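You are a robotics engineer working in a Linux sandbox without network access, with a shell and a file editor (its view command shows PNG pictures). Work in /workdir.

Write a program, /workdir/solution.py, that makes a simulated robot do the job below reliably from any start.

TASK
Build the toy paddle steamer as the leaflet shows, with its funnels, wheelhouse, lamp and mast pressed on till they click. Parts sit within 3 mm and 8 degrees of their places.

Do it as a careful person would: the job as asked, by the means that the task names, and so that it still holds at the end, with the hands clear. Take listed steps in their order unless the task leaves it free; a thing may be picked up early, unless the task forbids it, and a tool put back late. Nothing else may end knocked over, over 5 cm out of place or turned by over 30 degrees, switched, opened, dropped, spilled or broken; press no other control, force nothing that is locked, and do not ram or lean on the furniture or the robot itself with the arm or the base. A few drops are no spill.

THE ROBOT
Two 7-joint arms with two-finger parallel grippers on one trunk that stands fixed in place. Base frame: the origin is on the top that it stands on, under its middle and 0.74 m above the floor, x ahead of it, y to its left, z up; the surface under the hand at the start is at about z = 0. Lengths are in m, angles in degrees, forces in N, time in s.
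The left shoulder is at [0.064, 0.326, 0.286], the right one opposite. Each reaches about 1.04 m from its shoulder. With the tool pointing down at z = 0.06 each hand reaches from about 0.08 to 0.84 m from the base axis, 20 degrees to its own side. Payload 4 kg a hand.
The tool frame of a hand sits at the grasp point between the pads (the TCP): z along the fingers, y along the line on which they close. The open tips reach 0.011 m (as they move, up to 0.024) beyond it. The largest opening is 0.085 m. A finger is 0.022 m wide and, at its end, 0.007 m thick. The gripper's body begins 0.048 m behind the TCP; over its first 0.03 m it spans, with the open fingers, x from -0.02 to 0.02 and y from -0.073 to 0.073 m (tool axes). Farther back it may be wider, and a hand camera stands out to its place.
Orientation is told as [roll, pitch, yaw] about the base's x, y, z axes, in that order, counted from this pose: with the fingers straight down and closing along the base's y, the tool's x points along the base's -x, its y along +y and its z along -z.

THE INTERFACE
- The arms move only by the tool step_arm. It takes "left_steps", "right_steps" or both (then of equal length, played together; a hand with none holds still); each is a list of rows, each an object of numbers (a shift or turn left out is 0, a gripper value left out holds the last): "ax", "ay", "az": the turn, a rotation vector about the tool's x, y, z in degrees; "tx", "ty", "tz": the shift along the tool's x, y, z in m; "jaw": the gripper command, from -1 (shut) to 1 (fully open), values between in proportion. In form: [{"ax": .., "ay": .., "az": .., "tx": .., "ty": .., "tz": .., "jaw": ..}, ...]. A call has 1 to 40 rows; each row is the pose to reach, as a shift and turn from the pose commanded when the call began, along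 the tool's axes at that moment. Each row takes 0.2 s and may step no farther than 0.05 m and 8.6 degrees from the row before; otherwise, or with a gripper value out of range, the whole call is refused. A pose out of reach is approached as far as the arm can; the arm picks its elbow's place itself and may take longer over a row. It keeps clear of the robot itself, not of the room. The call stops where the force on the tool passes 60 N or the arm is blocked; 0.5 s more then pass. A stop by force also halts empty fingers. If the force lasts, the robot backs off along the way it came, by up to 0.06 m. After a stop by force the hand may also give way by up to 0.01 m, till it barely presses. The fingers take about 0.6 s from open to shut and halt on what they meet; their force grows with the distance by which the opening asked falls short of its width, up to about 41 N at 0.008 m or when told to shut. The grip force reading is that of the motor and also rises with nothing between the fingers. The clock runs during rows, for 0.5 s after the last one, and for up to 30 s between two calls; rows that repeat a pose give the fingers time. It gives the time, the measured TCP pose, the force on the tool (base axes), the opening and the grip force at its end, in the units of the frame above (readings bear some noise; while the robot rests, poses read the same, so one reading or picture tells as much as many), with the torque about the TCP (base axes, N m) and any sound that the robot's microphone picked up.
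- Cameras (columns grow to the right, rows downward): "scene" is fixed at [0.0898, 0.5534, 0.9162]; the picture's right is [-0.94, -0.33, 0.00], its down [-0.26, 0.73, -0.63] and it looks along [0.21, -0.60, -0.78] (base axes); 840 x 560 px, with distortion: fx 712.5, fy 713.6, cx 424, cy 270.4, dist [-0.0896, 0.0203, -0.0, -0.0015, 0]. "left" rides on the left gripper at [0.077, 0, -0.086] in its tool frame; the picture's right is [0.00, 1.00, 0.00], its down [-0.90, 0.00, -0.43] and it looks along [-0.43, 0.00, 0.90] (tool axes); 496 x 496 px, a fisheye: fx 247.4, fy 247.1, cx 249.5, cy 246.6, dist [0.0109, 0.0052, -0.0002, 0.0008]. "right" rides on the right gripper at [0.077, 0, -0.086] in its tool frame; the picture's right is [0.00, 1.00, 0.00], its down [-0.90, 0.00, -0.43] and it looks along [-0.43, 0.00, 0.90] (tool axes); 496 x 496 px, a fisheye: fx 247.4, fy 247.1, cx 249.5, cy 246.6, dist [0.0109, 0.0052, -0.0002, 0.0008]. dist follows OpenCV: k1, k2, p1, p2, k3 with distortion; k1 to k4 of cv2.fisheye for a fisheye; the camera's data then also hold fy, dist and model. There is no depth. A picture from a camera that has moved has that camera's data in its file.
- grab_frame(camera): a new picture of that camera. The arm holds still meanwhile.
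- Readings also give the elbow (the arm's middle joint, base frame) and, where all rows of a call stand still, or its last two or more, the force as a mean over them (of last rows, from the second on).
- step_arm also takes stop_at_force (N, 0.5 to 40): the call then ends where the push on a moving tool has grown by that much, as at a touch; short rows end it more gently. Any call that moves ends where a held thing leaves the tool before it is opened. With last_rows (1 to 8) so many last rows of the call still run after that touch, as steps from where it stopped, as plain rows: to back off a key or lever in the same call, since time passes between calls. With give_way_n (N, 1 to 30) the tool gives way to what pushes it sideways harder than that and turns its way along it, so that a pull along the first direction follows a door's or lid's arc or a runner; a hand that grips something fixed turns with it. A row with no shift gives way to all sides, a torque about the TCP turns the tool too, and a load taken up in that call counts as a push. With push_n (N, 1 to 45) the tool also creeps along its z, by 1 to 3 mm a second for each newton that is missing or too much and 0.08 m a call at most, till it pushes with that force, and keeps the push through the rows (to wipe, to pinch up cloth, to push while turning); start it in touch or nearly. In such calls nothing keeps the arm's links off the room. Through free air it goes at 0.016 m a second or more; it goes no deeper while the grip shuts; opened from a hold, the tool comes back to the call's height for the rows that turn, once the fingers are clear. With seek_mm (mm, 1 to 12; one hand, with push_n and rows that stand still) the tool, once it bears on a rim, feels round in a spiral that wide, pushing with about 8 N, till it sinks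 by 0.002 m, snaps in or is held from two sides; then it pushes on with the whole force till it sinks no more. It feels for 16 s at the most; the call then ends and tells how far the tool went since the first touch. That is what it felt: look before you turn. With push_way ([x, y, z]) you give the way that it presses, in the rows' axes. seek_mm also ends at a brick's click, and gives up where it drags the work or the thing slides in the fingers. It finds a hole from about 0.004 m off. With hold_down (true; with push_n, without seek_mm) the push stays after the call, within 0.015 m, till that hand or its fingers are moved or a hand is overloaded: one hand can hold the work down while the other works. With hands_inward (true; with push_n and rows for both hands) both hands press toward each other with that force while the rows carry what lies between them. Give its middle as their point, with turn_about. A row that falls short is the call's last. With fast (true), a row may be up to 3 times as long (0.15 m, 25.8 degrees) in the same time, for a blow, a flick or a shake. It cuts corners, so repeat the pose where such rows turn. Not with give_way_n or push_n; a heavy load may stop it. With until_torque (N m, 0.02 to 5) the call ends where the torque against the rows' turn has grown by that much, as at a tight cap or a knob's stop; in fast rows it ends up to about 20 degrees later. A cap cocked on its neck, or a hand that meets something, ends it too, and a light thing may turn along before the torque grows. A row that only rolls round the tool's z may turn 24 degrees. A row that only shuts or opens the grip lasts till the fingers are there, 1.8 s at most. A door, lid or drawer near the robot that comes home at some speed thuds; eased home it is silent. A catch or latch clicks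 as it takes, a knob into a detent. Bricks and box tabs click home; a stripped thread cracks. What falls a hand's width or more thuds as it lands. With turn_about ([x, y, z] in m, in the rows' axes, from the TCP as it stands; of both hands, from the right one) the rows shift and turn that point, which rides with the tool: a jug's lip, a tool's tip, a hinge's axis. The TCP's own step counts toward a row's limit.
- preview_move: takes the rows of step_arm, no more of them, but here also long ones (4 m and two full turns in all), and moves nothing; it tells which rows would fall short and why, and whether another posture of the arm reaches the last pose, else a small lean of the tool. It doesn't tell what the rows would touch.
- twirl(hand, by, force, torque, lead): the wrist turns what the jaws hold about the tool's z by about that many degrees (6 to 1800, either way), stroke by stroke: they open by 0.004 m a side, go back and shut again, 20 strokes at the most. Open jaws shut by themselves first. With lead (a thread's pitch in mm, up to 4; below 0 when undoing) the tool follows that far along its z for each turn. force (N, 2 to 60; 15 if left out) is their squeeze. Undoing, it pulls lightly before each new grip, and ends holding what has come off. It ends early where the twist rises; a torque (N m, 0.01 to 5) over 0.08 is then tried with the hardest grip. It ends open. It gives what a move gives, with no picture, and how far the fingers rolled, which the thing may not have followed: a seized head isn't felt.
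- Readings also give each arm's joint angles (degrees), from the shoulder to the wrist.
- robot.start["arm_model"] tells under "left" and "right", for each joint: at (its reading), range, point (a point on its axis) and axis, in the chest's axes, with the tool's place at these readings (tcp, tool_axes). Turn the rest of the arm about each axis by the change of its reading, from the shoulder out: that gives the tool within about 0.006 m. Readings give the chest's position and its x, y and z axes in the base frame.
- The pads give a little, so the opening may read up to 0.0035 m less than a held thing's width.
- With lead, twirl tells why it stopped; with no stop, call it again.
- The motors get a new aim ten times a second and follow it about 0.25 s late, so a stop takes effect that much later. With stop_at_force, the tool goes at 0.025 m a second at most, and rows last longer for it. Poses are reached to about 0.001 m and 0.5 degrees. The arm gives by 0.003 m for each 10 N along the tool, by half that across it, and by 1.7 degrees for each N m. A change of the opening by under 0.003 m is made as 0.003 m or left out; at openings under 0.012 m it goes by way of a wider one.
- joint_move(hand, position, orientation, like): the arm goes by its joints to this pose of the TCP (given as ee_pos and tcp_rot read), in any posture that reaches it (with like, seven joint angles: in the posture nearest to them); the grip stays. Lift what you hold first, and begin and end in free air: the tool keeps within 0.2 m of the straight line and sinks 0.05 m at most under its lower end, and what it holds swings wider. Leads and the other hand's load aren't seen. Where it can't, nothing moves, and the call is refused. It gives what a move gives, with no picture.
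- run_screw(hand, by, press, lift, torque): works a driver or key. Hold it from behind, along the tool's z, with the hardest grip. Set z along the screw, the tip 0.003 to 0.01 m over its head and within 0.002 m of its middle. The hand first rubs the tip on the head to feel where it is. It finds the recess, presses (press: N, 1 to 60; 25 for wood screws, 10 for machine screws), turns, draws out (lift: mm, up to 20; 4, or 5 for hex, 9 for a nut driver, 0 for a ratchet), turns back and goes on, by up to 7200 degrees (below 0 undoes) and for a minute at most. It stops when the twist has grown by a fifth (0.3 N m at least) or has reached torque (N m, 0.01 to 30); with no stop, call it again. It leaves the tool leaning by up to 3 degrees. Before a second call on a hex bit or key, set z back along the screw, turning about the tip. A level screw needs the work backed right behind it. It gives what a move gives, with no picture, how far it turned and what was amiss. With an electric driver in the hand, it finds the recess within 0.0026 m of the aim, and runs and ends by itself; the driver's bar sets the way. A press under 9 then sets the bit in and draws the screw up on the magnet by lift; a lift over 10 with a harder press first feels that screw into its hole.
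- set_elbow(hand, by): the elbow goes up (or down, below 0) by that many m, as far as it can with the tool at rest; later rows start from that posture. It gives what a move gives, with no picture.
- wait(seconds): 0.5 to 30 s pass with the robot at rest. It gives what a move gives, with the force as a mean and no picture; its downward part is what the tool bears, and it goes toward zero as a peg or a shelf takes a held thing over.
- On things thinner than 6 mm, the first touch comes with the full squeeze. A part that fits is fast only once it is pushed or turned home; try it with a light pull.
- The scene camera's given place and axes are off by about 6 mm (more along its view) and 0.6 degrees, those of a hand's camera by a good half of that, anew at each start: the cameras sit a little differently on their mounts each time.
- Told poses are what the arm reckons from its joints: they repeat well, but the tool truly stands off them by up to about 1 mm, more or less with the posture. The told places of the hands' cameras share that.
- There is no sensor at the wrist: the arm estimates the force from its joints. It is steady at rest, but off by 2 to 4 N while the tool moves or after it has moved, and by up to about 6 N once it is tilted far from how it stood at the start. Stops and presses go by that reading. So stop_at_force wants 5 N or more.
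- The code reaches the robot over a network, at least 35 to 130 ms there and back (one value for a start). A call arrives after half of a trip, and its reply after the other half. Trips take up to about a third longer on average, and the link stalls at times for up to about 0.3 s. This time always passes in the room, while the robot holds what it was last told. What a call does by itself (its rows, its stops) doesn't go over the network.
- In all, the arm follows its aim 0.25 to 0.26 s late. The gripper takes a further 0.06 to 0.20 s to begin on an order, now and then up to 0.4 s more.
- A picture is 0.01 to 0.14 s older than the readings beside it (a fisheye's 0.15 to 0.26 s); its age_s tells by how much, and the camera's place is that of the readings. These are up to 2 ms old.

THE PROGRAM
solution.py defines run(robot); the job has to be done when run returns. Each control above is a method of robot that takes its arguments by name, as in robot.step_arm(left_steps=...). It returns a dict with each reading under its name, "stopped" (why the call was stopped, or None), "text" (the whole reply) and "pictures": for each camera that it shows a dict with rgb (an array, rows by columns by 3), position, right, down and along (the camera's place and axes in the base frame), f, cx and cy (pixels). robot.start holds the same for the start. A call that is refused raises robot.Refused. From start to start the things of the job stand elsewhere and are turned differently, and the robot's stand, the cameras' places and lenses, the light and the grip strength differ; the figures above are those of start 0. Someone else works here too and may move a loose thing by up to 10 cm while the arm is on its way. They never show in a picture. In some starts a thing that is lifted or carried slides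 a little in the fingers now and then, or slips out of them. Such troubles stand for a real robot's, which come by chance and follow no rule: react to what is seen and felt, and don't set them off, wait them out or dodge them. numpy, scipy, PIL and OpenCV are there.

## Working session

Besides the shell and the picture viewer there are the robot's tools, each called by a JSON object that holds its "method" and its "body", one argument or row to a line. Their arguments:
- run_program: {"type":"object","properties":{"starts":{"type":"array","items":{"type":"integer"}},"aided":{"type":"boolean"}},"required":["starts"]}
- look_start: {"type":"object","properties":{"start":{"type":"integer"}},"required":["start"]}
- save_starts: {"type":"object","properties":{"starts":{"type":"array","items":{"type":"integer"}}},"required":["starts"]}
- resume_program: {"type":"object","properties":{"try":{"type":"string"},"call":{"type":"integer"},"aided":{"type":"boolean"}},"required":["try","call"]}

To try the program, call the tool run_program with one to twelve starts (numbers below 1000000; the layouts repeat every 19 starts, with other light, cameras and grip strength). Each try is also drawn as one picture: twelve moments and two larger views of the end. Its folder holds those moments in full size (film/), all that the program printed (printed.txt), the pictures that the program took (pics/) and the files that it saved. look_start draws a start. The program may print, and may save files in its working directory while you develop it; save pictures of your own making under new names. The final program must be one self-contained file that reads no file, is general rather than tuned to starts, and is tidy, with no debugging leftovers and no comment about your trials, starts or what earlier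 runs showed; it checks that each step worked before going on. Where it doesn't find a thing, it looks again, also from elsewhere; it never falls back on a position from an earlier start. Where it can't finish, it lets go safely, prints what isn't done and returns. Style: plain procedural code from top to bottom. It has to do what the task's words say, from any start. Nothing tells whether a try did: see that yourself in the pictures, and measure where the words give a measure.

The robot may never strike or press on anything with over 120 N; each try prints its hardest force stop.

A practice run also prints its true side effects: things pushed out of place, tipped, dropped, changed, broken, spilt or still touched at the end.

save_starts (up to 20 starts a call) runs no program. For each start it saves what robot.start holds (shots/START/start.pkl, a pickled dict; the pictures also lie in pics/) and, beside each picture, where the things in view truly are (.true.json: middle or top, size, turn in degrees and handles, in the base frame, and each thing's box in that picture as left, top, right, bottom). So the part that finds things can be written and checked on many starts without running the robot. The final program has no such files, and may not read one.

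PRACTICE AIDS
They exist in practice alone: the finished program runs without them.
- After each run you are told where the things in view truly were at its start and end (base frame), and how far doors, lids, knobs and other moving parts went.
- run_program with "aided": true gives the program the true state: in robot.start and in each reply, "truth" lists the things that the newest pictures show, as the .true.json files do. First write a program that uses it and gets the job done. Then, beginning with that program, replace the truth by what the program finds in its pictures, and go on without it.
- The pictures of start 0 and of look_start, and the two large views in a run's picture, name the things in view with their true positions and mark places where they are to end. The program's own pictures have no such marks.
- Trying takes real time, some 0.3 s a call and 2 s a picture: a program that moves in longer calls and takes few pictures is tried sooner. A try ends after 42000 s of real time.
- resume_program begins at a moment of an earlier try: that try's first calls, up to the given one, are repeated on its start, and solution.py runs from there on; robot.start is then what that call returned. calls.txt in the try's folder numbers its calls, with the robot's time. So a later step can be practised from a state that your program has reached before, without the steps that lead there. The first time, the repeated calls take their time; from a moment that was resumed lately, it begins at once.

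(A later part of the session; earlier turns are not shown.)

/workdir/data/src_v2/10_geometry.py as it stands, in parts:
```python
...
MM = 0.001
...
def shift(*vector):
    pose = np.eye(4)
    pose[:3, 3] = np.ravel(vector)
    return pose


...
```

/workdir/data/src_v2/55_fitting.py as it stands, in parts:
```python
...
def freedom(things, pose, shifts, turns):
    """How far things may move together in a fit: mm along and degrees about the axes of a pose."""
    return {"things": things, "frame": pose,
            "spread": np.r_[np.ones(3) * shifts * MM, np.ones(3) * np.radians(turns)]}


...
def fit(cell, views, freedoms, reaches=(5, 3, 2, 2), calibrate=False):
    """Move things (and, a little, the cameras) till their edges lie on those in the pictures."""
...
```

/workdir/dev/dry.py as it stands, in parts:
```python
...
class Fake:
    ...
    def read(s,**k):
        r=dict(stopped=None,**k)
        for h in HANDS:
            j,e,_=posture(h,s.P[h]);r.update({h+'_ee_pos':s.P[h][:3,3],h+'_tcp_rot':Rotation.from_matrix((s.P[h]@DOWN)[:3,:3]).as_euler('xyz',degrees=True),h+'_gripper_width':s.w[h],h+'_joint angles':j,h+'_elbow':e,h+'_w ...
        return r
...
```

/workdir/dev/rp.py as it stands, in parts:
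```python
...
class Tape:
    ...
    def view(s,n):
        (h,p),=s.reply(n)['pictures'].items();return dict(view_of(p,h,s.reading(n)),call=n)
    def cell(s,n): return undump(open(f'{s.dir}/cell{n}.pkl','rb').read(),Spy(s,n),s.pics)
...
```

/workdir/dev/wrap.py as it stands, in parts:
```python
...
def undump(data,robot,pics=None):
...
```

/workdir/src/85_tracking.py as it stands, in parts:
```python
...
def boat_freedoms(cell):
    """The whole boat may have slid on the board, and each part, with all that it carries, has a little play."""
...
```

View /workdir/runs/017_start113/film.png

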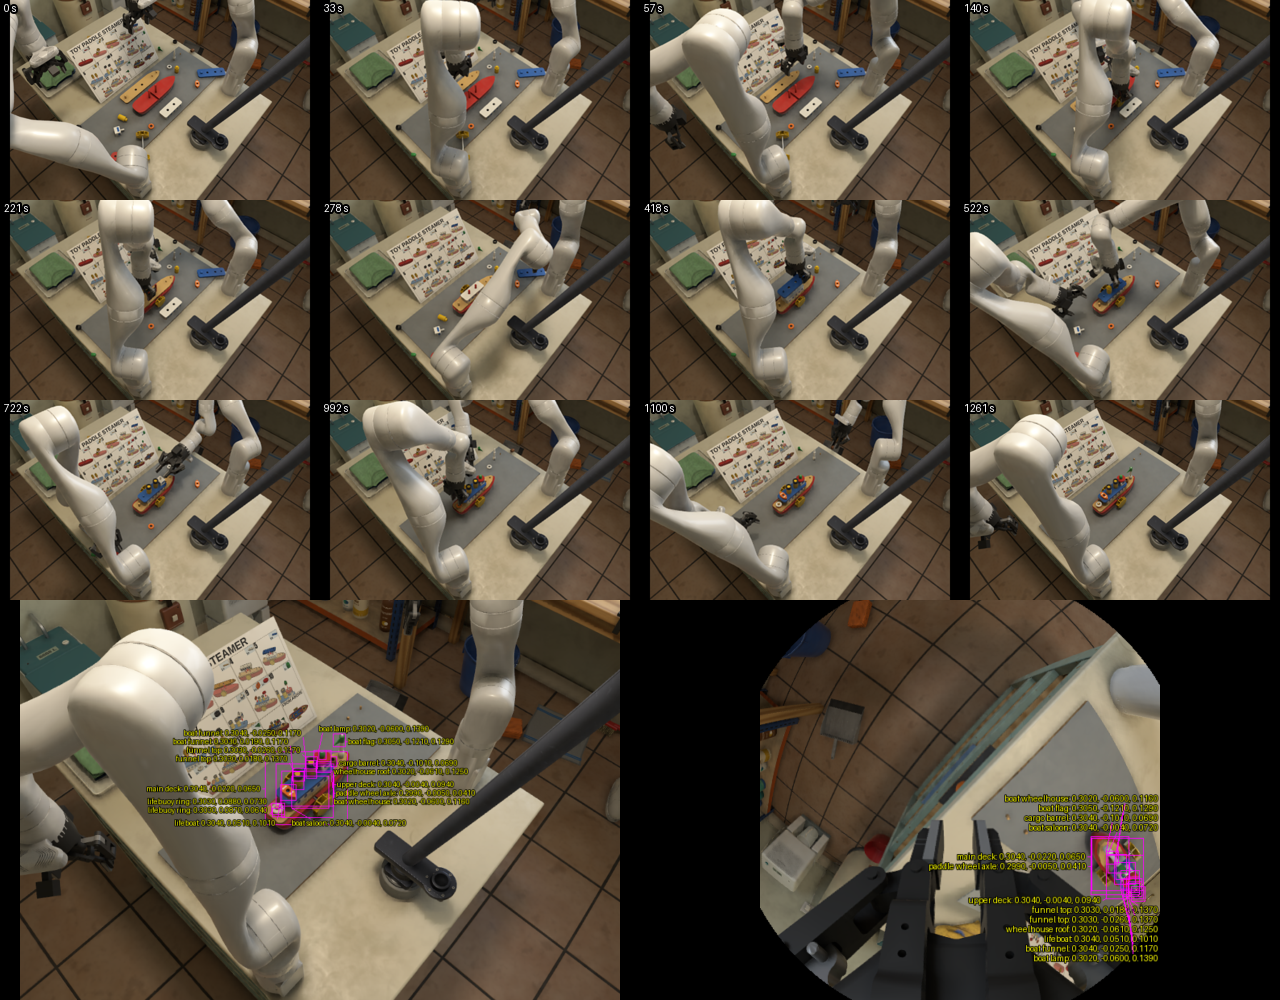

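```bash
cd /workdir && cat dev/rp.py; cat src/55_fitting.py; cat src/40_robot.py
```

```text
exec(open('/workdir/dev/lib.py').read());exec(open('/workdir/dev/wrap.py').read());OFFLINE=True;UNTIL=99;time.sleep=lambda s:0
class Refused(Exception): pass
class Tape:
    Refused=Refused
    def __init__(s,run,n=0):
        s.dir=glob.glob(f'/workdir/runs/{run}')[0];s.rec=pickle.load(open(s.dir+'/rec.pkl','rb'));s.n=n;s.start=s.reading(n)
        fs=[f for f in sorted(glob.glob(s.dir+'/pics/*.png'),key=lambda f:int(f.split('/')[-1].split('_')[0])) if '/000_' not in f];ks=sorted(k for k in s.rec if s.rec[k][0]=='grab_frame')
        s.pics=dict(zip(ks,fs)) if min(s.rec)==1 else dict(zip(ks[::-1],fs[::-1]))
    def reading(s,n):
        for k in range(n,0,-1):
            if k in s.rec and not isinstance(s.rec[k][1],str) and 'clock' in s.rec[k][1] and 'left_ee_pos' in s.rec[k][1]: return s.rec[k][1]
        return pickle.load(open(s.dir+'/start.pkl','rb'))
    def reply(s,n):
        out=s.rec[n][1]
        if isinstance(out,str): raise Refused(out)
        return dict(out,pictures={c:dict(p,rgb=cv2.imread(s.pics[n])[...,::-1]) for c,p in out['pictures'].items()})
    def view(s,n):
        (h,p),=s.reply(n)['pictures'].items();return dict(view_of(p,h,s.reading(n)),call=n)
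    def cell(s,n): return undump(open(f'{s.dir}/cell{n}.pkl','rb').read(),Spy(s,n),s.pics)
    def __getattr__(s,name):
        def f(**k):
            s.n+=1
            if s.n not in s.rec or s.rec[s.n][0]!=name or s.n>STOP: print('tape ends',s.n,name);raise SystemExit
            return s.reply(s.n)
        return f
STOP=9999
def replay(run,n,stop):
    global STOP;STOP=stop;T=Tape(run,n);cell=T.cell(n)
    try:
        while 1:
            if not do_step(cell,len(cell['boat'])): break
    except SystemExit: pass
    return T,cell
def pic(cell,v,t,half=None,n=400,things=None,c=None):
    cam=v.get('camera',camera_of(cell,v))
    return zoom(v,cam,centre_of(t) if c is None else c,half or shape_of(t['kind'])['radius']*1.3,n,v.get('call',''),[edge_points(v,cam,q,cell['things']+[t]) for q in ([t] if things is None else things)])
def raw(v): return np.clip(v['rgb']*1.15,0,255).astype('uint8')
import re
def first(run):
    T=Tape(run,0);n=min(int(re.findall(r'cell(\d+)',f)[0]) for f in glob.glob(T.dir+'/cell*.pkl'));p,T.pics=T.pics,{};c=T.cell(n);T.pics=p
    return T,c,[T.view(k) for k in sorted(p) if k<=n][-12:]
# ---------------------------------------------------------------- fitting shapes to edges

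TONES = np.array([[0.4, 0.4, 0.4], [1.0, -1.0, 0.0], [0.6, 0.6, -1.2]], np.float32)


def find_edges(view, pixels, normals, reach):
    """How far along each normal the likeliest edge lies (pixels), and how clear it is (0 to 1)."""
    steps = np.arange(-reach - 1, reach + 1.01, 0.25)
    line = sample(view["rgb"], pixels[:, None] + normals[:, None] * steps[:, None], cv2.INTER_CUBIC)
    slope, steps = length((line[:, 8:] - line[:, :-8]) @ TONES.T), steps[5:-5]
    peaks = slope[:, 1:-1] * (slope[:, 1:-1] >= np.maximum(slope[:, 2:], slope[:, :-2]))
    best = np.argmax(np.sqrt(peaks) * np.exp(-(steps / reach) ** 2), 1)
    return steps[best], np.clip((peaks[np.arange(len(best)), best] - 7) / 25, 0, 1)


def freedom(things, pose, shifts, turns):
    """How far things may move together in a fit: mm along and degrees about the axes of a pose."""
    return {"things": things, "frame": pose,
            "spread": np.r_[np.ones(3) * shifts * MM, np.ones(3) * np.radians(turns)]}


def motion(pose, twist):
    return pose @ nudge(twist, np.zeros(3)) @ inverse(pose)


def among(thing, things):
    return any(thing is other for other in things)


def fit(cell, views, freedoms, reaches=(5, 3, 2, 2), calibrate=False):
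    """Move things (and, a little, the cameras) till their edges lie on those in the pictures."""
    things = list({id(thing): thing for free in freedoms for thing in free["things"]}.values())
    blockers = things + [other for other in cell["things"] if not among(other, things)]
    first = len(freedoms)
    freedoms = freedoms + [freedom([], camera_of(cell, view), cell["slack"], cell["slack"] / 8) for view in views]
    freedoms += [freedom([], np.eye(4), 4 * calibrate, 0.5 * calibrate) for _ in HANDS]
    spreads = np.array([free["spread"] for free in freedoms])
    state = np.zeros(spreads.shape)
    began = [thing["pose"] for thing in things]
    movers = [[i for i in range(first) if among(thing, freedoms[i]["things"])] for thing in things]
    for reach in reaches:
        slopes, misses, weights = [np.zeros((1, state.size))], [[0]], [[0]]
        for thing in things:
            thing["shown"] = thing["matched"] = 0
        for k, view in enumerate(views):
            own = [first + k, first + len(views) + HANDS.index(view["hand"])]
            camera = view["camera"] = camera_of(cell, view) @ nudge((state * spreads)[own].sum(0), np.zeros(3))
            for thing, moved_by in zip(things, movers):
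                shape = shape_of(thing["kind"])
                chosen = facing_edges(shape, apply(inverse(thing["pose"]), camera[:3, 3]))
                chosen = chosen[in_sight(view, camera, apply(thing["pose"], shape["points"][chosen]), blockers)]
                if len(chosen) < 4:
                    continue
                points, pixels, normals, sizes = draw_edges(view, camera, shape, thing["pose"], chosen)
                miss, clear = find_edges(view, pixels, normals, reach)
                pull = np.sum((project(view, camera, points + 1e-4 * np.eye(3)[:, None]) - pixels) * normals, 2).T
                slope = np.zeros((len(chosen), *state.shape))
                for i in moved_by + own:
                    pose, sign = (camera, -1e4) if i in own else (freedoms[i]["frame"], 1e4)
                    twists = np.hstack([pull @ pose[:3, :3], np.cross(points - pose[:3, 3], pull) @ pose[:3, :3]])
                    slope[:, i] = sign * twists * spreads[i]
                slopes.append(slope.reshape(len(chosen), -1))
                misses.append(miss + slopes[-1] @ state.ravel())
                weights.append(clear * sizes / (1 + clear @ sizes / 150))
                thing["shown"] += sizes.sum()
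                thing["matched"] += sizes @ (clear * (abs(miss) < 1))
        slopes, misses, weights = np.vstack(slopes), np.concatenate(misses), np.concatenate(weights)
        for scale in (0.6, 0.35, 0.25):
            robust = weights / (1 + ((misses - slopes @ state.ravel()) / (scale * reach)) ** 2) * (2 / reach) ** 2
            doubt = np.linalg.inv(slopes.T * robust @ slopes + np.eye(state.size))
            state = (doubt @ (slopes.T @ (robust * misses))).reshape(state.shape)
        for thing, pose, moved_by in zip(things, began, movers):
            for i in reversed(moved_by):
                pose = motion(freedoms[i]["frame"], state[i] * spreads[i]) @ pose
            thing["pose"] = pose
    for hand, twist in zip(HANDS, (state * spreads)[-2:]):
        cell["mounts"][hand] = cell["mounts"][hand] @ nudge(twist, np.zeros(3))


# ---------------------------------------------------------------- the robot's body

SIDE = {"left": 1, "right": -1}
OTHER = {"left": "right", "right": "left"}
UPPER_ARM, FOREARM, WRIST, FOLDED = 0.4208, 0.3143, 0.3095, 0.29
OPEN = 0.085
RELEASE = 2.5 * MM
BETWEEN_ARMS = 22 * MM
ASIDE, FAR_OUT = 24, 60


def tip_reach(opening):
    """How far the finger tips reach beyond the TCP."""
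    return np.sqrt(0.0575 ** 2 - (0.037 - (OPEN - opening) / 2) ** 2) - 0.033


@lru_cache(maxsize=200)
def hand_boxes(opening):
    """The hand as boxes in the tool frame: low corners and high corners. The pads come first."""
    y, tip = opening / 2 / MM, tip_reach(opening) / MM
    outer = max(y + 32, 64)
    finger = [(-11, y, tip - 38, 11, y + 7.5, tip), (-11, y + 6, tip - 40, 11, y + 13.5, tip - 7),
              (-14, y + 3, tip - 56, 14, y + 32, tip - 41),
              (-19.5, min(y, 8 + y / 2), -62, 19.5, y + 15, tip - 38),
              (-14, y + 10, -62, 14, max(y + 32, 50), tip - 54), (-20, 0, -95, 20, outer, -50)]
    boxes = [(x0, min(s * y0, s * y1), z0, x1, max(s * y0, s * y1), z1)
             for x0, y0, z0, x1, y1, z1 in finger for s in (1, -1)]
    boxes += [(-18, -25, -90, 18, 25, -48), (-30, -38, -100, 30, 38, -85), (-39, -39, -145, 39, 39, -98),
              (-58, -20, -125, -30, 20, -86), (62, -17, -115, 99, 17, -80), (35, -10, -125, 70, 10, -100),
              (30, -47, -178, 76, 47, -138), (-44, -44, -260, 44, 44, -145)]
    boxes = np.array(boxes) * MM
    return boxes[:, :3], boxes[:, 3:]


@lru_cache(maxsize=200)
def hand_points(opening, spacing):
    """Points that fill the hand's boxes, their corners included."""
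    return np.vstack([np.stack(np.meshgrid(*(np.linspace(a, b, int((b - a) / spacing) + 2)
                                             for a, b in zip(low, high))), -1).reshape(-1, 3)
                      for low, high in zip(*hand_boxes(opening))])


def shoulder_of(hand):
    return np.array([0.06, 0.33 * SIDE[hand], 0.2857])


def posture(hand, pose, swivel=0.0):
    """Joint angles, elbow and wrist for a tool pose, with the elbow swung aside by swivel degrees."""
    shoulder = shoulder_of(hand)
    wrist = pose[:3, 3] - WRIST * pose[:3, 2]
    line = wrist - shoulder
    span = length(line)
    bend = np.arccos(np.clip((span ** 2 - UPPER_ARM ** 2 - FOREARM ** 2) / (2 * UPPER_ARM * FOREARM), -1, 1))
    lean = np.arccos(line[2] / span) - np.arctan2(FOREARM * np.sin(bend), UPPER_ARM + FOREARM * np.cos(bend))
    upper = turn(line, swivel) @ turn(Z, heading(line)) @ turn(Y, np.degrees(lean))
    rest = (upper @ turn(Y, np.degrees(bend))).T @ pose @ np.diag([-1, -1, 1, 1])
    first, last = euler_zyz(upper), euler_zyz(rest)
    if abs(first[2]) > 90:
        first = wrap(first * [1, -1, 1] + [180, 0, 180])
    side = SIDE[hand]
    joints = np.r_[first * [-side, 1, side], np.degrees(bend), last * [side, 1, side]]
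    return joints, shoulder + UPPER_ARM * upper[:3, 2], wrist


def euler_zyz(m):
    return np.degrees([np.arctan2(m[1, 2], m[0, 2]), np.arccos(np.clip(m[2, 2], -1, 1)),
                       np.arctan2(m[2, 1], -m[2, 0])])


def polar_of(hand, pose, last_joint):
    """A pose as its arm sees it: bearing, distance, height, lean (two numbers) and spin."""
    line = pose[:3, 3] - shoulder_of(hand)
    local = turn(Z, -heading(line)) @ pose
    lean = unit(np.cross(-Z, local[:3, 2])) * angle(-Z, local[:3, 2])
    spin = heading((turn(lean, -length(lean)) @ local)[:3, 0])
    near = -SIDE[hand] * last_joint
    return np.array([heading(line), length(line[:2]), pose[2, 3], *lean[:2], near + wrap(spin - near)])


def from_polar(hand, polar):
    bearing, distance, height, lean_x, lean_y, spin = polar
    return (shift(shoulder_of(hand) * [1, 1, 0]) @ turn(Z, bearing) @ shift(distance, 0, height)
            @ turn([lean_x, lean_y, 0], np.hypot(lean_x, lean_y)) @ turn(Z, spin + 180) @ DOWN)
```

```bash
cd /workdir && cat src/80_moving.py; cat src/70_planning.py
```

```text
# ---------------------------------------------------------------- moving and looking

def tool_at(hand, x, y, z, yaw, tilt=0):
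    """A tool pose given for the left hand, and mirrored for the right one."""
    return shift(x, y * SIDE[hand], z) @ turn(Z, yaw * SIDE[hand]) @ turn(Y, -tilt) @ DOWN


def width_of(cell, hand):
    return cell["reading"][hand + "_gripper_width"]


def held_by(cell, hand):
    return [thing for thing in cell["things"] if thing.get("hand") == hand]


def command(cell, control, **arguments):
    """Call the robot and keep its reply; what a hand holds has moved along with it. False if the call is refused."""
    try:
        reading = getattr(cell["robot"], control)(**arguments)
    except cell["robot"].Refused:
        return False
    for hand in HANDS:
        for thing in held_by(cell, hand):
            thing["pose"] = tool_pose(reading, hand) @ inverse(pose_of(cell, hand)) @ thing["pose"]
    cell["reading"] = reading
    cell["clicked"] |= any(sound in str(reading.get("heard")) for sound in ("snap", "click"))
    return True


def move(cell, hand, corners, step=45 * MM, opening=None, **options):
    """Take the tool through poses along straight lines. True if it got to the last one unhindered."""
    poses = []
    for a, b in zip([cell["aims"][hand]] + corners, corners):
        count = int(np.max(np.divide(gap(a, b), (step, 8)))) + 1
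        poses += [blend(a, b, (i + 1) / count) for i in range(count)]
    jaw = {} if opening is None else {"jaw": float(np.clip(2 * opening / OPEN - 1, -1, 1))}
    rows = []
    for pose in inverse(cell["aims"][hand]) @ poses[:40]:
        numbers = np.r_[pose[:3, 3], np.degrees(rotation_between(np.eye(4), pose))].tolist()
        rows.append(dict(zip(("tx", "ty", "tz", "ax", "ay", "az"), numbers), **jaw))
    if not command(cell, "step_arm", **{hand + "_steps": rows}, **options):
        return False
    distance, turned = gap(pose_of(cell, hand), poses[len(rows) - 1])
    arrived = not cell["reading"]["stopped"] and distance < 4 * MM and turned < 2
    cell["aims"][hand] = blend(poses[len(rows) - 1], pose_of(cell, hand), 0.3 if arrived else 1)
    if len(poses) > 40 and not cell["reading"]["stopped"] and distance < 30 * MM:
        return move(cell, hand, poses[40:], step, opening, **options)
    return arrived


def set_fingers(cell, hand, opening):
    move(cell, hand, [cell["aims"][hand]], opening=opening)


def rise(cell, hand, height, **options):
    return move(cell, hand, [shift(height * Z) @ pose_of(cell, hand)], **options)


def swing(hand, here, last_joint, goal):
    """Poses that take a hand round its shoulder to a goal."""
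    start, end = polar_of(hand, here, last_joint), polar_of(hand, goal, posture(hand, goal)[0][6])
    count = int(max(gap(here, goal)[0] / 0.03, (length(end[3:] - start[3:]) + abs(end[0] - start[0]) / 2) / 7)) + 2
    return [from_polar(hand, polar) for polar in np.linspace(start, end, count)]


def route(cell, hand, goal):
    """A swing to a goal, raised as far as the things in its way and the elbow's range require."""
    here, held = pose_of(cell, hand), held_by(cell, hand)
    poses = swing(hand, here, cell["reading"][hand + "_joint angles"][6], goal)
    openings = [thing["width"] for thing in held] or [0.02, OPEN]
    body = np.vstack([hand_points(opening, 12 * MM) for opening in openings] + [apply(inverse(here), cloud_of(held))])
    heights = height_map([thing for thing in cell["things"]
                          if not among(thing, held) and thing["kind"] not in ("arm base", "trunk")], 16 * MM)
    needed, leeway = [], 12 * MM + sum(0.08 * shape_of(thing["kind"])["radius"] for thing in held)
    for pose in poses:
        points, wrist = apply(pose, body), apply(pose, -WRIST * Z) - shoulder_of(hand)
        folded = np.sqrt(FOLDED ** 2 - length(wrist[:2]) ** 2) - wrist[2] if length(wrist) < FOLDED else 0
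        needed.append(pose[2, 3] + max(folded, *(heights[map_cells(points)].clip(30 * MM) + leeway - points[:, 2])))
    needed = np.max([needed, needed[1:] + [0], [0] + needed[:-1]], 0)
    arch = np.minimum(np.maximum.accumulate(needed), np.maximum.accumulate(needed[::-1])[::-1])
    return [shift((height - pose[2, 3]) * Z) @ pose for height, pose in zip(arch, poses)]


def arm_of(cell, hand):
    return arm_balls(hand, pose_of(cell, hand), width_of(cell, hand), np.array(cell["reading"][hand + "_elbow"]))


def sweep(cell, hand, poses):
    """Balls that fill the room which an arm, and what it holds, needs to pass through some poses."""
    back = inverse(pose_of(cell, hand))
    return np.vstack([arm_balls(hand, pose) for pose in poses]
                     + [np.r_[apply(pose @ back, centre_of(thing)), shape_of(thing["kind"])["radius"]]
                        for pose in poses for thing in held_by(cell, hand)])


def room_along(cell, hand, poses):
    return apart(sweep(cell, hand, poses), arm_of(cell, OTHER[hand]))


def straighten(cell, hand, pose):
    """Go by the joints to a pose in free air, if the arm is far from the plain elbow-up posture for it."""
    joints = posture(hand, pose)[0]
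    if abs(joints - cell["reading"][hand + "_joint angles"]).max() > 45:
        orientation = Rotation.from_matrix((pose @ DOWN)[:3, :3]).as_euler("xyz", degrees=True)
        if command(cell, "joint_move", hand=hand, position=pose[:3, 3].tolist(), orientation=orientation.tolist(),
                   like=joints.tolist()):
            cell["aims"][hand] = pose_of(cell, hand)


def raise_elbow(cell, hand):
    """The elbow drifts aside as the arm moves. Bring it back over the line from shoulder to wrist."""
    way = posture(hand, pose_of(cell, hand))[1] - cell["reading"][hand + "_elbow"]
    if way[2] > 15 * MM:
        command(cell, "set_elbow", hand=hand, by=float(way[2]))


def park(cell, hand, bearing=ASIDE):
    """Swing an arm out to its side. If the arms are entangled, that one goes first which has more room to."""
    def way_out(which, to):
        return route(cell, which, parking(which, cell["reading"][which + "_joint angles"][6], to))

    if room_along(cell, hand, way_out(hand, bearing)) < BETWEEN_ARMS:
        first = max(HANDS, key=lambda which: room_along(cell, which, way_out(which, FAR_OUT)[1:]))
        arrived = move(cell, first, way_out(first, FAR_OUT))
        if first == hand:
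            return arrived
    return move(cell, hand, way_out(hand, bearing))


def travel(cell, hand, goal, opening=None):
    """Take a hand over everything to a goal, with the other arm out of its way. True if it arrived."""
    raise_elbow(cell, hand)
    poses = route(cell, hand, goal)
    poses += [poses[-1], goal]
    for bearing in (ASIDE, FAR_OUT):
        if room_along(cell, hand, poses) < BETWEEN_ARMS:
            park(cell, OTHER[hand], bearing)
            raise_elbow(cell, OTHER[hand])
    return room_along(cell, hand, poses) > 5 * MM and move(cell, hand, poses, opening=opening)


def start_afresh(cell, hand, pose):
    """After a move to a pose has fallen short: remember that, clear the way and untwist the arm."""
    cell["failures"].append((hand, pose))
    park(cell, OTHER[hand], FAR_OUT)
    if not held_by(cell, hand) and park(cell, hand):
        straighten(cell, hand, pose_of(cell, hand))


def look(cell, hand):
    command(cell, "wait", seconds=0.5)
    picture = cell["robot"].grab_frame(camera=hand)["pictures"][hand]
    return view_of(picture, hand, cell["reading"])


def vantage_points(cell, hand, points, other_arm):
    """Poses from which a free hand can look at some points, each with how good its view is."""
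    middle, (lens, mount) = points.mean(0), cell["lenses"][hand]
    heights, body = height_map(cell["things"], 20 * MM), hand_points(OPEN, 20 * MM)
    poses = [pose_of(cell, hand)]
    for bearing, distance, slope, tilt, roll in np.random.default_rng(0).uniform(
            (0, 0.15, 10, 10, 0), (360, 0.32, 55, 70, 360), (2500, 5)):
        poses.append(shift(middle) @ turn(Z, bearing) @ shift(turn(Y, slope)[:3, 0] * -distance) @ turn(Y, -tilt)
                     @ DOWN @ turn(Z, roll) @ shift(-mount[:3, 3]))
    found = []
    for pose in poses:
        awkward = strain(hand, pose)
        if awkward > 2.2 or apart(arm_balls(hand, pose), other_arm) < BETWEEN_ARMS + 5 * MM:
            continue
        filled = apply(pose, body)
        if np.min(filled[:, 2] - heights[map_cells(filled)]) > 25 * MM:
            hands = {hand: (pose, OPEN), OTHER[hand]: (pose_of(cell, OTHER[hand]), width_of(cell, OTHER[hand]))}
            seen = in_sight(dict(lens, hands=hands), pose @ mount, points, cell["things"]).mean()
            worth = seen / max(length((pose @ mount)[:3, 3] - middle), 0.17) * (1 - 0.1 * awkward)
            way = abs(posture(hand, pose)[0] - cell["reading"][hand + "_joint angles"]).max()
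            found.append((worth * (1.2 if pose is poses[0] else 1 - way / 600), pose))
    return found


def look_across(cell, hand, points, eyes):
    """Look at points with a free hand, from another side than these eyes did. The other arm keeps room to work."""
    middle, lens = points.mean(0), cell["lenses"][hand][1][:3, 3]
    other_arm = np.vstack([arm_of(cell, OTHER[hand]) + [0, 0, height, 0] for height in (-0.06, -0.03, 0, 0.04)])

    def merit(vantage):
        sight = unit(apply(vantage[1], lens) - middle)
        return vantage[0] * min([length(np.cross(sight, unit(eye - middle))) for eye in eyes] + [0.8])

    for _, pose in sorted(vantage_points(cell, hand, points, other_arm), key=merit, reverse=True):
        last_joint, way_in = posture(hand, pose)[0][6], route(cell, hand, pose) + [pose]
        way_out = swing(hand, pose, last_joint, parking(hand, last_joint, FAR_OUT))
        if gap(pose, pose_of(cell, hand))[0] < MM and width_of(cell, hand) > OPEN - 5 * MM:
            break
        if min(room_along(cell, hand, way_in), apart(sweep(cell, hand, way_out), other_arm)) > BETWEEN_ARMS:
            if not move(cell, hand, way_in, opening=OPEN) and apart(arm_of(cell, hand), other_arm) < BETWEEN_ARMS:
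                park(cell, hand, FAR_OUT)
            break
    return look(cell, hand)


# ---------------------------------------------------------------- room to move

def clearance(pose, opening, offsets, cloud, enough=12 * MM):
    """The gap between a hand and a cloud of points, for each offset of the hand along its own axes."""
    points, gaps = apply(inverse(pose), cloud), np.full(len(offsets), enough)
    lows, highs = hand_boxes(opening)
    below, above = offsets.min(0) - enough, offsets.max(0) + enough
    points = points[((points > lows.min(0) + below) & (points < highs.max(0) + above)).all(1)]
    for low, high in zip(lows, highs):
        near = points[((points > low + below) & (points < high + above)).all(1)]
        if len(near):
            near = near[::1 + len(near) // 600] - offsets[:, None]
            gaps = np.minimum(gaps, length(np.maximum(low - near, near - high).clip(0)).min(1))
    return gaps


def arm_balls(hand, pose, opening=OPEN, elbow=None):
    """Balls (middle and radius) that fill an arm from its finger tips to its shoulder."""
    _, usual_elbow, wrist = posture(hand, pose)
    pad = opening / 2 / MM
    half = [(0, pad + 5, 0, 25), (0, pad + 10, -40, 30), (0, 35, -75, 44), (0, 0, -120, 52), (-44, 0, -105, 30),
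            (80, 0, -98, 31), (53, 25, -158, 38)]
    balls = np.array([(x, side * y, z, radius) for x, y, z, radius in half for side in (1, -1)]) * MM
    joints = [apply(pose, -0.16 * Z), wrist, usual_elbow if elbow is None else elbow, shoulder_of(hand)]
    links = np.vstack([np.linspace(a, b, 10) for a, b in zip(joints, joints[1:])])
    return np.c_[np.vstack([apply(pose, balls[:, :3]), links]), np.r_[balls[:, 3], np.full(len(links), 0.05)]]


def apart(balls, others):
    return (length(balls[:, None, :3] - others[:, :3]) - balls[:, 3:] - others[:, 3]).min()


def parking(hand, last_joint, bearing):
    return from_polar(hand, (bearing * SIDE[hand], 0.35, 0.24, 0, 0, np.clip(-SIDE[hand] * last_joint, -120, 120)))


@lru_cache(maxsize=None)
def parked_arm(hand):
    return arm_balls(hand, parking(hand, 0, FAR_OUT))


def strain(hand, pose):
    """How awkward a tool pose is for an arm. It is infinite where the arm cannot take the pose."""
    tilt = angle(pose[:3, 2], -Z)
    if tilt > 84:
        return np.inf
    joints, elbow, wrist = posture(hand, pose)
    off_pole = length(np.linspace(shoulder_of(hand), wrist, 20)[:, :2]).min()
    spare = np.array([150 - abs(joints[0]), 143 - joints[3], joints[3] - 22, 115 - abs(joints[4]),
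                      joints[5] - 14, 114 - joints[5], 160 - abs(joints[6]), 150 * (off_pole - 0.055)])
    if spare.min() > 0 and min(SIDE[hand] * wrist[1], SIDE[hand] * pose[1, 3]) < -0.12:
        spare = np.r_[spare, 300 * (apart(arm_balls(hand, pose), parked_arm(OTHER[hand])) - 12 * MM)]
    if spare.min() < 0:
        return np.inf
    return (np.sum((1 - spare / 15).clip(0) ** 2) + 0.5 * (tilt / 45) ** 2 + 0.2 * (joints[6] / 160) ** 2
            + 4 * length(pose[:2, 3] - shoulder_of(hand)[:2]) ** 3 + 25 * min(0, SIDE[hand] * wrist[1]) ** 2)


# ---------------------------------------------------------------- choosing grasps

def holds(kind):
    """Where two pads can hold a part: middle, yaw of the closing line, width, half length and half height."""
    round_holds = {"funnel": (18, 23.6, 18), "funnel top": (6, 25.4, 6), "roof": (4.5, 39.4, 4.5),
                   "orange ring": (4.5, 27.4, 1.5), "white ring": (4.5, 27.4, 1.5), "barrel": (10, 20.4, 2.5),
                   "lamp": (6.8, 15.8, 6.8), "mast": (41, 10, 17), "flag": (10, 13.6, 10)}
    if kind in round_holds:
        z, width, half = round_holds[kind]
        return [((0, 0, z), yaw, width, 0, half) for yaw in ((0, 18, -18, 180, 162, 198) if kind == "flag" else (0,))]
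    return [(middle, yaw + about, *sizes) for about in (0, 180) for middle, yaw, *sizes in {
        "axle": [((0, 51, 13), 0, 18, 11, 11)],
        "main deck": [((x, 0, DECK / 2), 0, 58, 11, DECK / 2) for x in (-55, 10, 46, 56)],
        "saloon": [((x, 0, SALOON / 2), 0, 46, 11, SALOON / 2) for x in (0, 20, 40)],
        "upper deck": [((x, 0, UPPER / 2), 0, 54, 11, UPPER / 2) for x in (-50, -25, 0, 25, 50)],
        "wheelhouse": [((0, 0, 13), 0, 34, 11, 13), ((0, 0, 13), 90, 30, 13, 13)],
        "lifeboat": [((0, 0, 6.5), 0, 49.6, 1.3, 6.5), ((0, 0, 6.5), 90, 22, 11, 6.5)]}[kind]]


@lru_cache(maxsize=None)
def grasps(kind):
    """Tool poses in a part's frame. Each has offsets across its pads, and what a poor hold costs at each."""
    shape, found = shape_of(kind), []
    for middle, yaw, width, half_length, half_height in holds(kind):
        patch = np.array([(x * half_length, 0, z * half_height)
                          for x in np.linspace(-0.8, 0.8, 5) for z in np.linspace(-0.95, 0.95, 20)])
        depths = np.arange(2 - half_height / 2, half_height + 5, max(0.5, half_height / 9))
        offsets = np.array([(x, 0, depth) for x in np.arange(-15, 15.1, 1.5) for depth in depths])
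        for tilt in np.arange(0, 1 if kind == "axle" else 360, 7.5):
            x, _, z = (apply(inverse(turn(Y, tilt) @ DOWN), patch) - offsets[:, None]).transpose(2, 0, 1)
            touch = (-z / 3).clip(0, 1) * ((11 - abs(x)) / 2).clip(0, 1) * (z > -24)
            held = 2 * half_height * touch.mean(1) + 1e-9
            costs = (6 / held + 0.03 * abs(np.sum(touch * x, 1)) / (touch.sum(1) + 1e-9)
                     + 0.05 * (-z.min(1) - 16).clip(0) + 0.015 * abs(middle[0]))
            pose = (shift(np.multiply(middle, MM)) @ turn(Z, yaw) @ turn(Y, tilt) @ DOWN
                    @ shift(0, 0, -tip_reach(width * MM)))
            sound = costs < costs.min() + 2
            found.append({"pose": pose, "width": width * MM, "offsets": offsets[sound] * MM, "costs": costs[sound]})
    least = min(grasp["costs"].min() for grasp in found)
    return [dict(grasp, costs=grasp["costs"] - least) for grasp in found]


def site_of(cell, thing, poses):
    """What surrounds a part at these poses: its level, and all else as a cloud of points, overhangs walled in."""
    shape, others = shape_of(thing["kind"]), [other for other in cell["things"] if other is not thing]
    centre, level = apply(poses[0], shape["middle"]), apply(poses[0], shape["corners"])[:, 2].min()
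    walls = [apply(shift(-drop * MM * Z) @ other["pose"], shape_of("upper deck")["points"])
             for other in others if other["kind"] == "upper deck" for drop in (12, 24)]
    cloud = np.vstack([cloud_of(others + [cell["board"]])] + walls)
    aside, radius = length((cloud - centre)[:, :2]), shape["radius"] + 30 * MM
    return {"poses": poses, "centre": centre, "level": level, "radius": radius,
            "cloud": cloud[(aside < 0.35) & ((aside > radius) | (cloud[:, 2] > level + MM))]}


def crowding(cell, site, pose, width, offsets, play):
    """What it costs to have the fingers here, opened by some play on each side, for each offset of the hand."""
    corners = apply(pose, hand_points(width, 1.0)[None] + offsets[:, None])
    near = length((corners - site["centre"])[..., :2]) < site["radius"]
    under = (corners[..., 2] - np.maximum(floor_under(cell, corners, 2 * MM), site["level"] * near)).min(1) / MM
    costs, free = np.full(len(offsets), np.inf), under > 0.7
    if free.any():
        around = clearance(pose, width + 2 * play, offsets[free], site["cloud"]) / MM
        costs[free] = np.where(around > 0.5, 0.6 / under[free] ** 2 + 2 / (around + 1e-9) - 1 / 6, np.inf)
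    return costs


def best_ends(cell, site, grasp, ranked, plays, budget):
    """For each offset of a grasp, the cheapest of the ranked tool poses at a site: its cost, pose and play."""
    costs, choices = np.full(len(grasp["offsets"]), np.inf), {}
    for awkward, pose in ranked:
        if awkward > budget:
            break
        for play in plays:
            here = (awkward + crowding(cell, site, pose, grasp["width"], grasp["offsets"], play)
                    + 100 * (plays[0] - play))
            choices.update({i: (pose, play) for i in np.flatnonzero(here < costs)})
            costs = np.minimum(costs, here)
    return costs, choices


def plan_move(cell, thing, goals, budget):
    """The best way to take a part and set it at one of the goal poses, or None."""
    kind = thing["kind"]
    sites = site_of(cell, thing, [thing["pose"] @ same for same in symmetries(kind)]), site_of(cell, thing, goals)
    options, best = [], None
    for hand in HANDS:
        for grasp in grasps(kind):
            picks, places = ([(strain(hand, pose) + 2 * failed_at(cell, hand, pose), pose)
                              for pose in site["poses"] @ grasp["pose"]] for site in sites)
            picks = [(cost + reluctance(cell, hand, pose), pose) for cost, pose in picks if cost < budget]
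            ends = [sorted(ranked, key=lambda entry: entry[0]) for ranked in (picks, places)]
            if picks:
                options.append((grasp["costs"].min() + ends[0][0][0] + ends[1][0][0], hand, grasp, ends))
    for least, hand, grasp, ends in sorted(options, key=lambda option: option[0]):
        if least > budget:
            break
        (pick_costs, picks), (place_costs, places) = (
            best_ends(cell, site, grasp, ranked, plays, ranked[0][0] + budget - least)
            for site, ranked, plays in zip(sites, ends, ((6 * MM, RELEASE), (RELEASE,))))
        costs = grasp["costs"] + pick_costs + place_costs
        own_gaps = clearance(grasp["pose"], grasp["width"] + 4 * MM, grasp["offsets"], shape_of(kind)["cloud"], MM)
        costs[own_gaps < MM] = np.inf
        i = costs.argmin()
        if costs[i] < budget:
            budget, offset = 0.85 * costs[i] - 0.05, shift(grasp["offsets"][i])
            best = {"cost": costs[i], "hand": hand, "width": grasp["width"], "play": picks[i][1],
                    "pick": picks[i][0] @ offset, "place": places[i][0] @ offset}
    return best


def failed_at(cell, hand, pose):
    """About how often a hand has failed at a pose like this one."""
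    failures = [gap(pose, failed) for which, failed in cell["failures"] if which == hand]
    return sum(max(0, 1 - degrees / 50) for metres, degrees in failures if metres < 0.04)


def reluctance(cell, hand, pose):
    """Rather stay with the way that a hand is already poised than change it."""
    distance, turned = gap(pose_of(cell, hand), pose)
    return 0.5 if distance > 0.12 else min(turned / 60, 0.5)


def free_spot(cell, thing, obstacles, attitudes_there):
    """A place on the board with room round it for a hand and for a part in one of these attitudes."""
    grid = np.array(list(product(range(-BOARD[0], BOARD[0], 10), range(-BOARD[1], BOARD[1], 10), [BOARD[2]]))) * MM
    spots, cloud = apply(cell["board"]["pose"], grid), shape_of(thing["kind"])["cloud"]
    gaps = cv2.distanceTransform((height_map(obstacles, 0) == 0).astype(np.uint8), cv2.DIST_L2, 5) * MAP_STEP
    rooms = []
    for attitude in attitudes_there:
        points = spots[:, None] + apply(attitude, cloud[::1 + len(cloud) // 150])
        to_edge = np.multiply(BOARD[:2], MM) - abs(apply(inverse(cell["board"]["pose"]), points)[..., :2])
        rooms.append(np.minimum(gaps[map_cells(points)], to_edge.min(2)).min(1))
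    merit = np.max(rooms, 0).clip(None, 70 * MM) - 0.05 * length(spots - centre_of(thing))
    return spots[np.argmax(merit - 0.2 * abs(spots[:, 0] - 0.36) - (np.max(rooms, 0) < 8 * MM))]


def handy_lies(cell, thing):
    """Poses at a free spot from which a part is easy to fit: upright ones, and ones with its top to the far arm."""
    kind, shape = thing["kind"], shape_of(thing["kind"])
    obstacles = without(cell, thing)["things"] + [{"kind": "axle", "pose": place_of(cell, 1)}]
    upright = [turn(Z, yaw) @ shift(-shape["middle"]) for yaw in range(0, attitudes(kind)[0][1], 30)]
    spot = free_spot(cell, thing, obstacles, upright)
    bearing = heading(shoulder_of("right" if spot[1] > 0 else "left") - spot)
    lying = [turn(Z, bearing + aside - heading(attitude[:3, 2])) @ attitude @ shift(-shape["middle"])
             for attitude, _, _ in attitudes(kind) if abs(attitude[2, 2]) < 0.5 for aside in (-15, 0, 15)]
    heights = height_map(obstacles, 6 * MM)
    groups = [[rest(cell, kind, shift(spot) @ attitude) for attitude in group] for group in (upright, lying)]
    groups = [[pose @ same for pose in group if not heights[map_cells(apply(pose, shape["cloud"]))].any()
               for same in symmetries(kind)] for group in groups]
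    return [group for group in groups if group]


def best_release(cell, thing, goals):
    """The tool pose that sets a held part at one of the goal poses most easily, and its cost."""
    hand, site = thing["hand"], site_of(cell, thing, goals)
    poses = [goal @ inverse(thing["pose"]) @ pose_of(cell, hand) for goal in goals]
    costs = [strain(hand, pose) + 6 * failed_at(cell, hand, pose)
             + min(crowding(cell, site, pose, thing["width"], np.zeros((1, 3)), RELEASE)[0],
                   15 + crowding(cell, site, shift(3 * MM * Z) @ pose, thing["width"], np.zeros((1, 3)), 0)[0])
             for pose in poses]
    return poses[np.argmin(costs)], min(costs)
```

```bash
cd /workdir && cat > dev/ax.py <<'E'
exec(open('/workdir/dev/rp.py').read())
for run in sys.argv[1:]:
    T=Tape(run,0);ns=sorted(int(re.findall(r'cell(\d+)',f)[0]) for f in glob.glob(T.dir+'/cell*.pkl'))
    out=[]
    for a,b in zip(ns,ns[1:]):
        p,T.pics=T.pics,{};cell=T.cell(b);T.pics=p
        ks=[k for k in sorted(p) if a<k<=b][-2:];views=[T.view(k) for k in ks]
        res=[]
        for y0 in (-3,0,3):
            c=undump(open(f'{T.dir}/cell{b}.pkl','rb').read(),None,None)
            ax=c['boat'][1];fr=boat_freedoms(c);ax['pose']=ax['pose']@shift(0,y0*MM,0)
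            fit(c,views,fr+[freedom([ax],ax['pose'],(0,3,0),0)],(5,3,2,2))
            res.append((ax['matched'],(inverse(c['boat'][0]['pose'])@ax['pose'])[1,3]*1e3))
        out.append(f"{max(res)[1]:.1f}")
    print(run,' '.join(out),flush=True)
E
export OMP_NUM_THREADS=1; (python dev/ax.py 017_start108 017_start109 017_start110 017_start111 017_start112 > /tmp/a1 &  python dev/ax.py 017_start113 017_start114 017_start115 017_start116 017_start117 > /tmp/a2; wait; cat /tmp/a1 /tmp/a2)
```

```text
017_start108 0.2 0.2 0.1 0.2 0.2 0.0 0.1 0.2 0.0 0.2 0.3 0.3 0.1 0.3 0.1 -2.0
017_start109 -0.1 -0.2 -0.1 -0.3 -0.2 -0.6 0.2 -0.0 -0.2 -0.1 -0.1 0.2 -0.1 -0.1 0.2 -0.3
017_start110 -0.5 -0.3 -0.3 -0.5 -0.6 -0.6 -0.2 -0.2 -0.3 -0.5 -0.3 -0.3 -0.3 -0.3 -0.4 -2.6
017_start111 -0.2 -0.3 -0.3 -0.1 -0.3 -0.3 -0.5 -0.3 -0.2 -0.3 -0.1 -0.6 -0.5 -0.3 -0.2 -2.7
017_start112 0.1 0.1 -0.1 0.0 -0.3 -0.3 -0.3 -0.2 -0.2 -0.1 0.0 0.1 0.0 0.1 -0.2 -2.7
017_start113 0.3 0.5 0.4 1.0 0.6 0.3 0.6 0.5 0.4 0.7 0.5 0.4 0.5 0.6 0.5 -4.6
017_start114 1.0 1.1 4.3 4.1 3.8 3.8 3.8 3.8 3.6 4.1 3.9 3.9 3.7 3.8 4.3 3.0
017_start115 0.5 0.4 0.2 0.4 0.3 0.1 0.3 0.3 0.2 0.5 0.2 0.5 0.5 -0.2 0.3 0.3
017_start116 0.4 0.4 0.4 0.3 0.2 -0.1 0.3 0.3 0.3 0.4 0.4 0.4 0.2 0.4 0.4 -2.1
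017_start117 0.1 0.1 0.0 0.0 0.2 0.4 0.3 0.3 0.3 0.3 0.2 -0.1 -0.0 0.0 0.3 -1.7
```

```bash
cd /workdir && awk '/^STEP 2 /,/^STEP 4 /' runs/017_start114/printed.txt | cut -c1-220 | head -60
```

```text
STEP 2 main deck call 60 MB 240
  plan main deck (2.92, 'right', 0.006, 0, 0) 2.2s
    61 146s/715 r park 23 [ 235.4 -633.1  239.8] F [ 1.  1. -1.] w85.3 el16
    62 150s/728 l park 18 [381.4 472.4 239.6] F [-3.  0.  1.] w22.8 el2
    63 155s/740 r travel 21 [454.9 -55.7  85.5] F [-0.  1.  3.] w70.0 el43
  close 65 True 1.12 [454.8 -24.8  25. ] moved [ 0.3 -0.2  0. ] [-0. -0. -0.]
  plan main deck (2.41, 'right', 0.006, 0, 0) 1.0s
    66 162s/752 r take 2 [454.9 -55.7  76. ] F [-0.  2.  3.] w70.4 el45
    67 164s/755 r take 10 [455.  -56.1  30.6] F [ 2. -1.  2.] w70.0 el42
    68 166s/758 r set_fingers 1 [455.  -56.1  31. ] F [ 2. -0.  3.] w58.0 el43
    69 167s/760 r rise 3 [454.6 -56.   55.4] F [ 2.  0. -2.] w58.0 el43
    70 169s/764 r travel 9 [355.5 -55.6 148.3] F [-2.  1.  3.] w58.0 el42
    73 176s/775 l look_across 16 [399.2 128.8 157.8] F [-2.  1.  0.] w85.3 el56
  held True 1.05 hull [ 0.  -0.6  0. ] [-0.   0.   0.1] slid [ 0.2  0.4 -1.7] [-0.2 -0.1  0.1] off [-0.4  1.1 78.6] [ 0.1 -0.2 -0.2]
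    76 182s/786 r down 13 [354.8 -56.1 125.7] F [ 0. -1.  4.] w58.0 el44
    77 186s/792 r down 16 [354.5 -55.6  70.6] F [2. 0. 6.] w58.0 el41
  short 0.9
    78 187s/796 r set_fingers 1 [354.4 -55.6  70.6] F [2. 0. 2.] w62.9 el41
    79 188s/797 r rise 4 [354.8 -56.2 119.6] F [ 1. -0.  1.] w62.9 el41
  seen main deck True True 1.12 hull [-0.3  0.4 -0. ] [ 0.   0.  -0.2] off [-0.4 -0.8 -0.3] [ 0.2  0.  -0. ]
STEP 3 saloon call 83 MB 240
  plan saloon (1.74, 'right', 0.006, 7, 7) 1.8s
    84 195s/807 r travel 8 [249.9 -59.6  79.1] F [ 0. -2.  3.] w58.0 el40
  close 86 True 0.95 [249.9 -20.2  22. ] moved [-0.1 -0.1 -0. ] [-0.   0.  -0.1]
  plan saloon (1.24, 'right', 0.006, 8, 7) 0.9s
    87 202s/821 r take 2 [249.8 -59.3  69.4] F [ 1. -2.  3.] w58.0 el41
    88 204s/823 r take 6 [249.7 -59.4  40.9] F [ 2. -0.  3.] w58.0 el38
    89 205s/825 r set_fingers 1 [249.7 -59.5  41. ] F [0. 1. 3.] w46.1 el37
    90 206s/827 r rise 3 [249.9 -59.4  66.2] F [ 0.  1. -1.] w46.1 el39
    91 208s/835 r travel 10 [354.3 -43.9 153.3] F [-2.  0.  3.] w47.2 el39
    94 214s/857 l look_across 12 [428.9 120.8 119.6] F [-2.  3.  1.] w85.3 el94
  held False 0.19 hull [-4.8 73.1 -0. ] [ 0.  -0.  -1.6] slid [ 7.2 -1.9  0.5] [ 1.9 -1.6  1.7] off [-0.1 74.8 59.4] [ 1.9  1.7 -0.2]
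  !set_down saloon
    97 221s/884 l park 14 [380.  472.8 239.3] F [-2. -1.  2.] w85.3 el18
    98 224s/894 r travel 12 [327.7 184.2  65.4] F [ 2. -4.  8.] w46.1 el38
    99 226s/901 r set_down 10 [326.9 183.8  48.6] F [0. 2. 4.] w46.1 el39 {'stopped': 'stopped in row 8 (right hand): the force on the tool changed by as much as was asked; the commanded pose now l'}
    100 227s/903 r set_fingers 1 [325.9 182.9  48.5] F [-0.  1.  2.] w50.8 el38
    101 229s/904 r rise 4 [325.5 183.3  98.7] F [-2. -1. -2.] w50.8 el38
  !survey_again
    102 233s/908 l travel 18 [534.5 368.9 269.5] F [-1. -1.  2.] w85.3 el80
    105 240s/915 r park 24 [ 382.  -471.   245.5] F [1. 0. 2.] w50.8 el10
    106 242s/917 l travel 10 [354.5 330.  230.1] F [-2. -2.  1.] w85.3 el30
    109 246s/921 l travel 8 [243.9 250.1 210.9] F [-2. -2.  0.] w85.3 el42
    112 250s/927 l travel 10 [324.6  79.4 200.8] F [-1. -2.  0.] w85.3 el95
    115 255s/932 l travel 16 [314.3 109.8 200.4] F [ 0. -2.  1.] w85.3 el49
    118 260s/937 l travel 17 [325.4  79.5 200.2] F [ 1. -1. -1.] w85.3 el19
    121 267s/945 r travel 24 [ 535.1 -310.   269.4] F [ 0. -2.  2.] w84.8 el42
    124 271s/949 r travel 10 [ 354.2 -270.6  229.9] F [2. 2. 4.] w84.8 el19
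    127 274s/953 r travel 8 [ 244.8 -190.   209.8] F [1. 0. 2.] w84.8 el37
    130 280s/959 l park 15 [380.2 471.8 239.9] F [-2.  0.  1.] w85.3 el18
    131 283s/962 r travel 10 [324.8 -20.1 199.6] F [ 0. -1.  3.] w84.8 el68
    134 288s/967 r travel 16 [315.2 -50.3 199.9] F [2. 0. 0.] w84.8 el24
    137 293s/973 r travel 17 [324.9 -20.6 200. ] F [-0. -2.  3.] w84.8 el12
  !forget mast
  found 19s mast 0.69 [ 455 -281   50] 0
  plan saloon (1.54, 'left', 0.006, 15, 15) 0.3s
    140 320s/1022 l travel 23 [326.4 220.   80.1] F [-0. -0.  2.] w58.4 el44
  close 142 True 1.11 [325.5 224.2  22. ] moved [ 0.3  0.4 -0.3] [ 0.6 -0.1 -0.2]
  plan saloon (1.04, 'left', 0.006, 15, 15) 0.4s
    143 326s/1034 l take 2 [325.7 220.5  70.3] F [-1. -2.  0.] w58.4 el44
```

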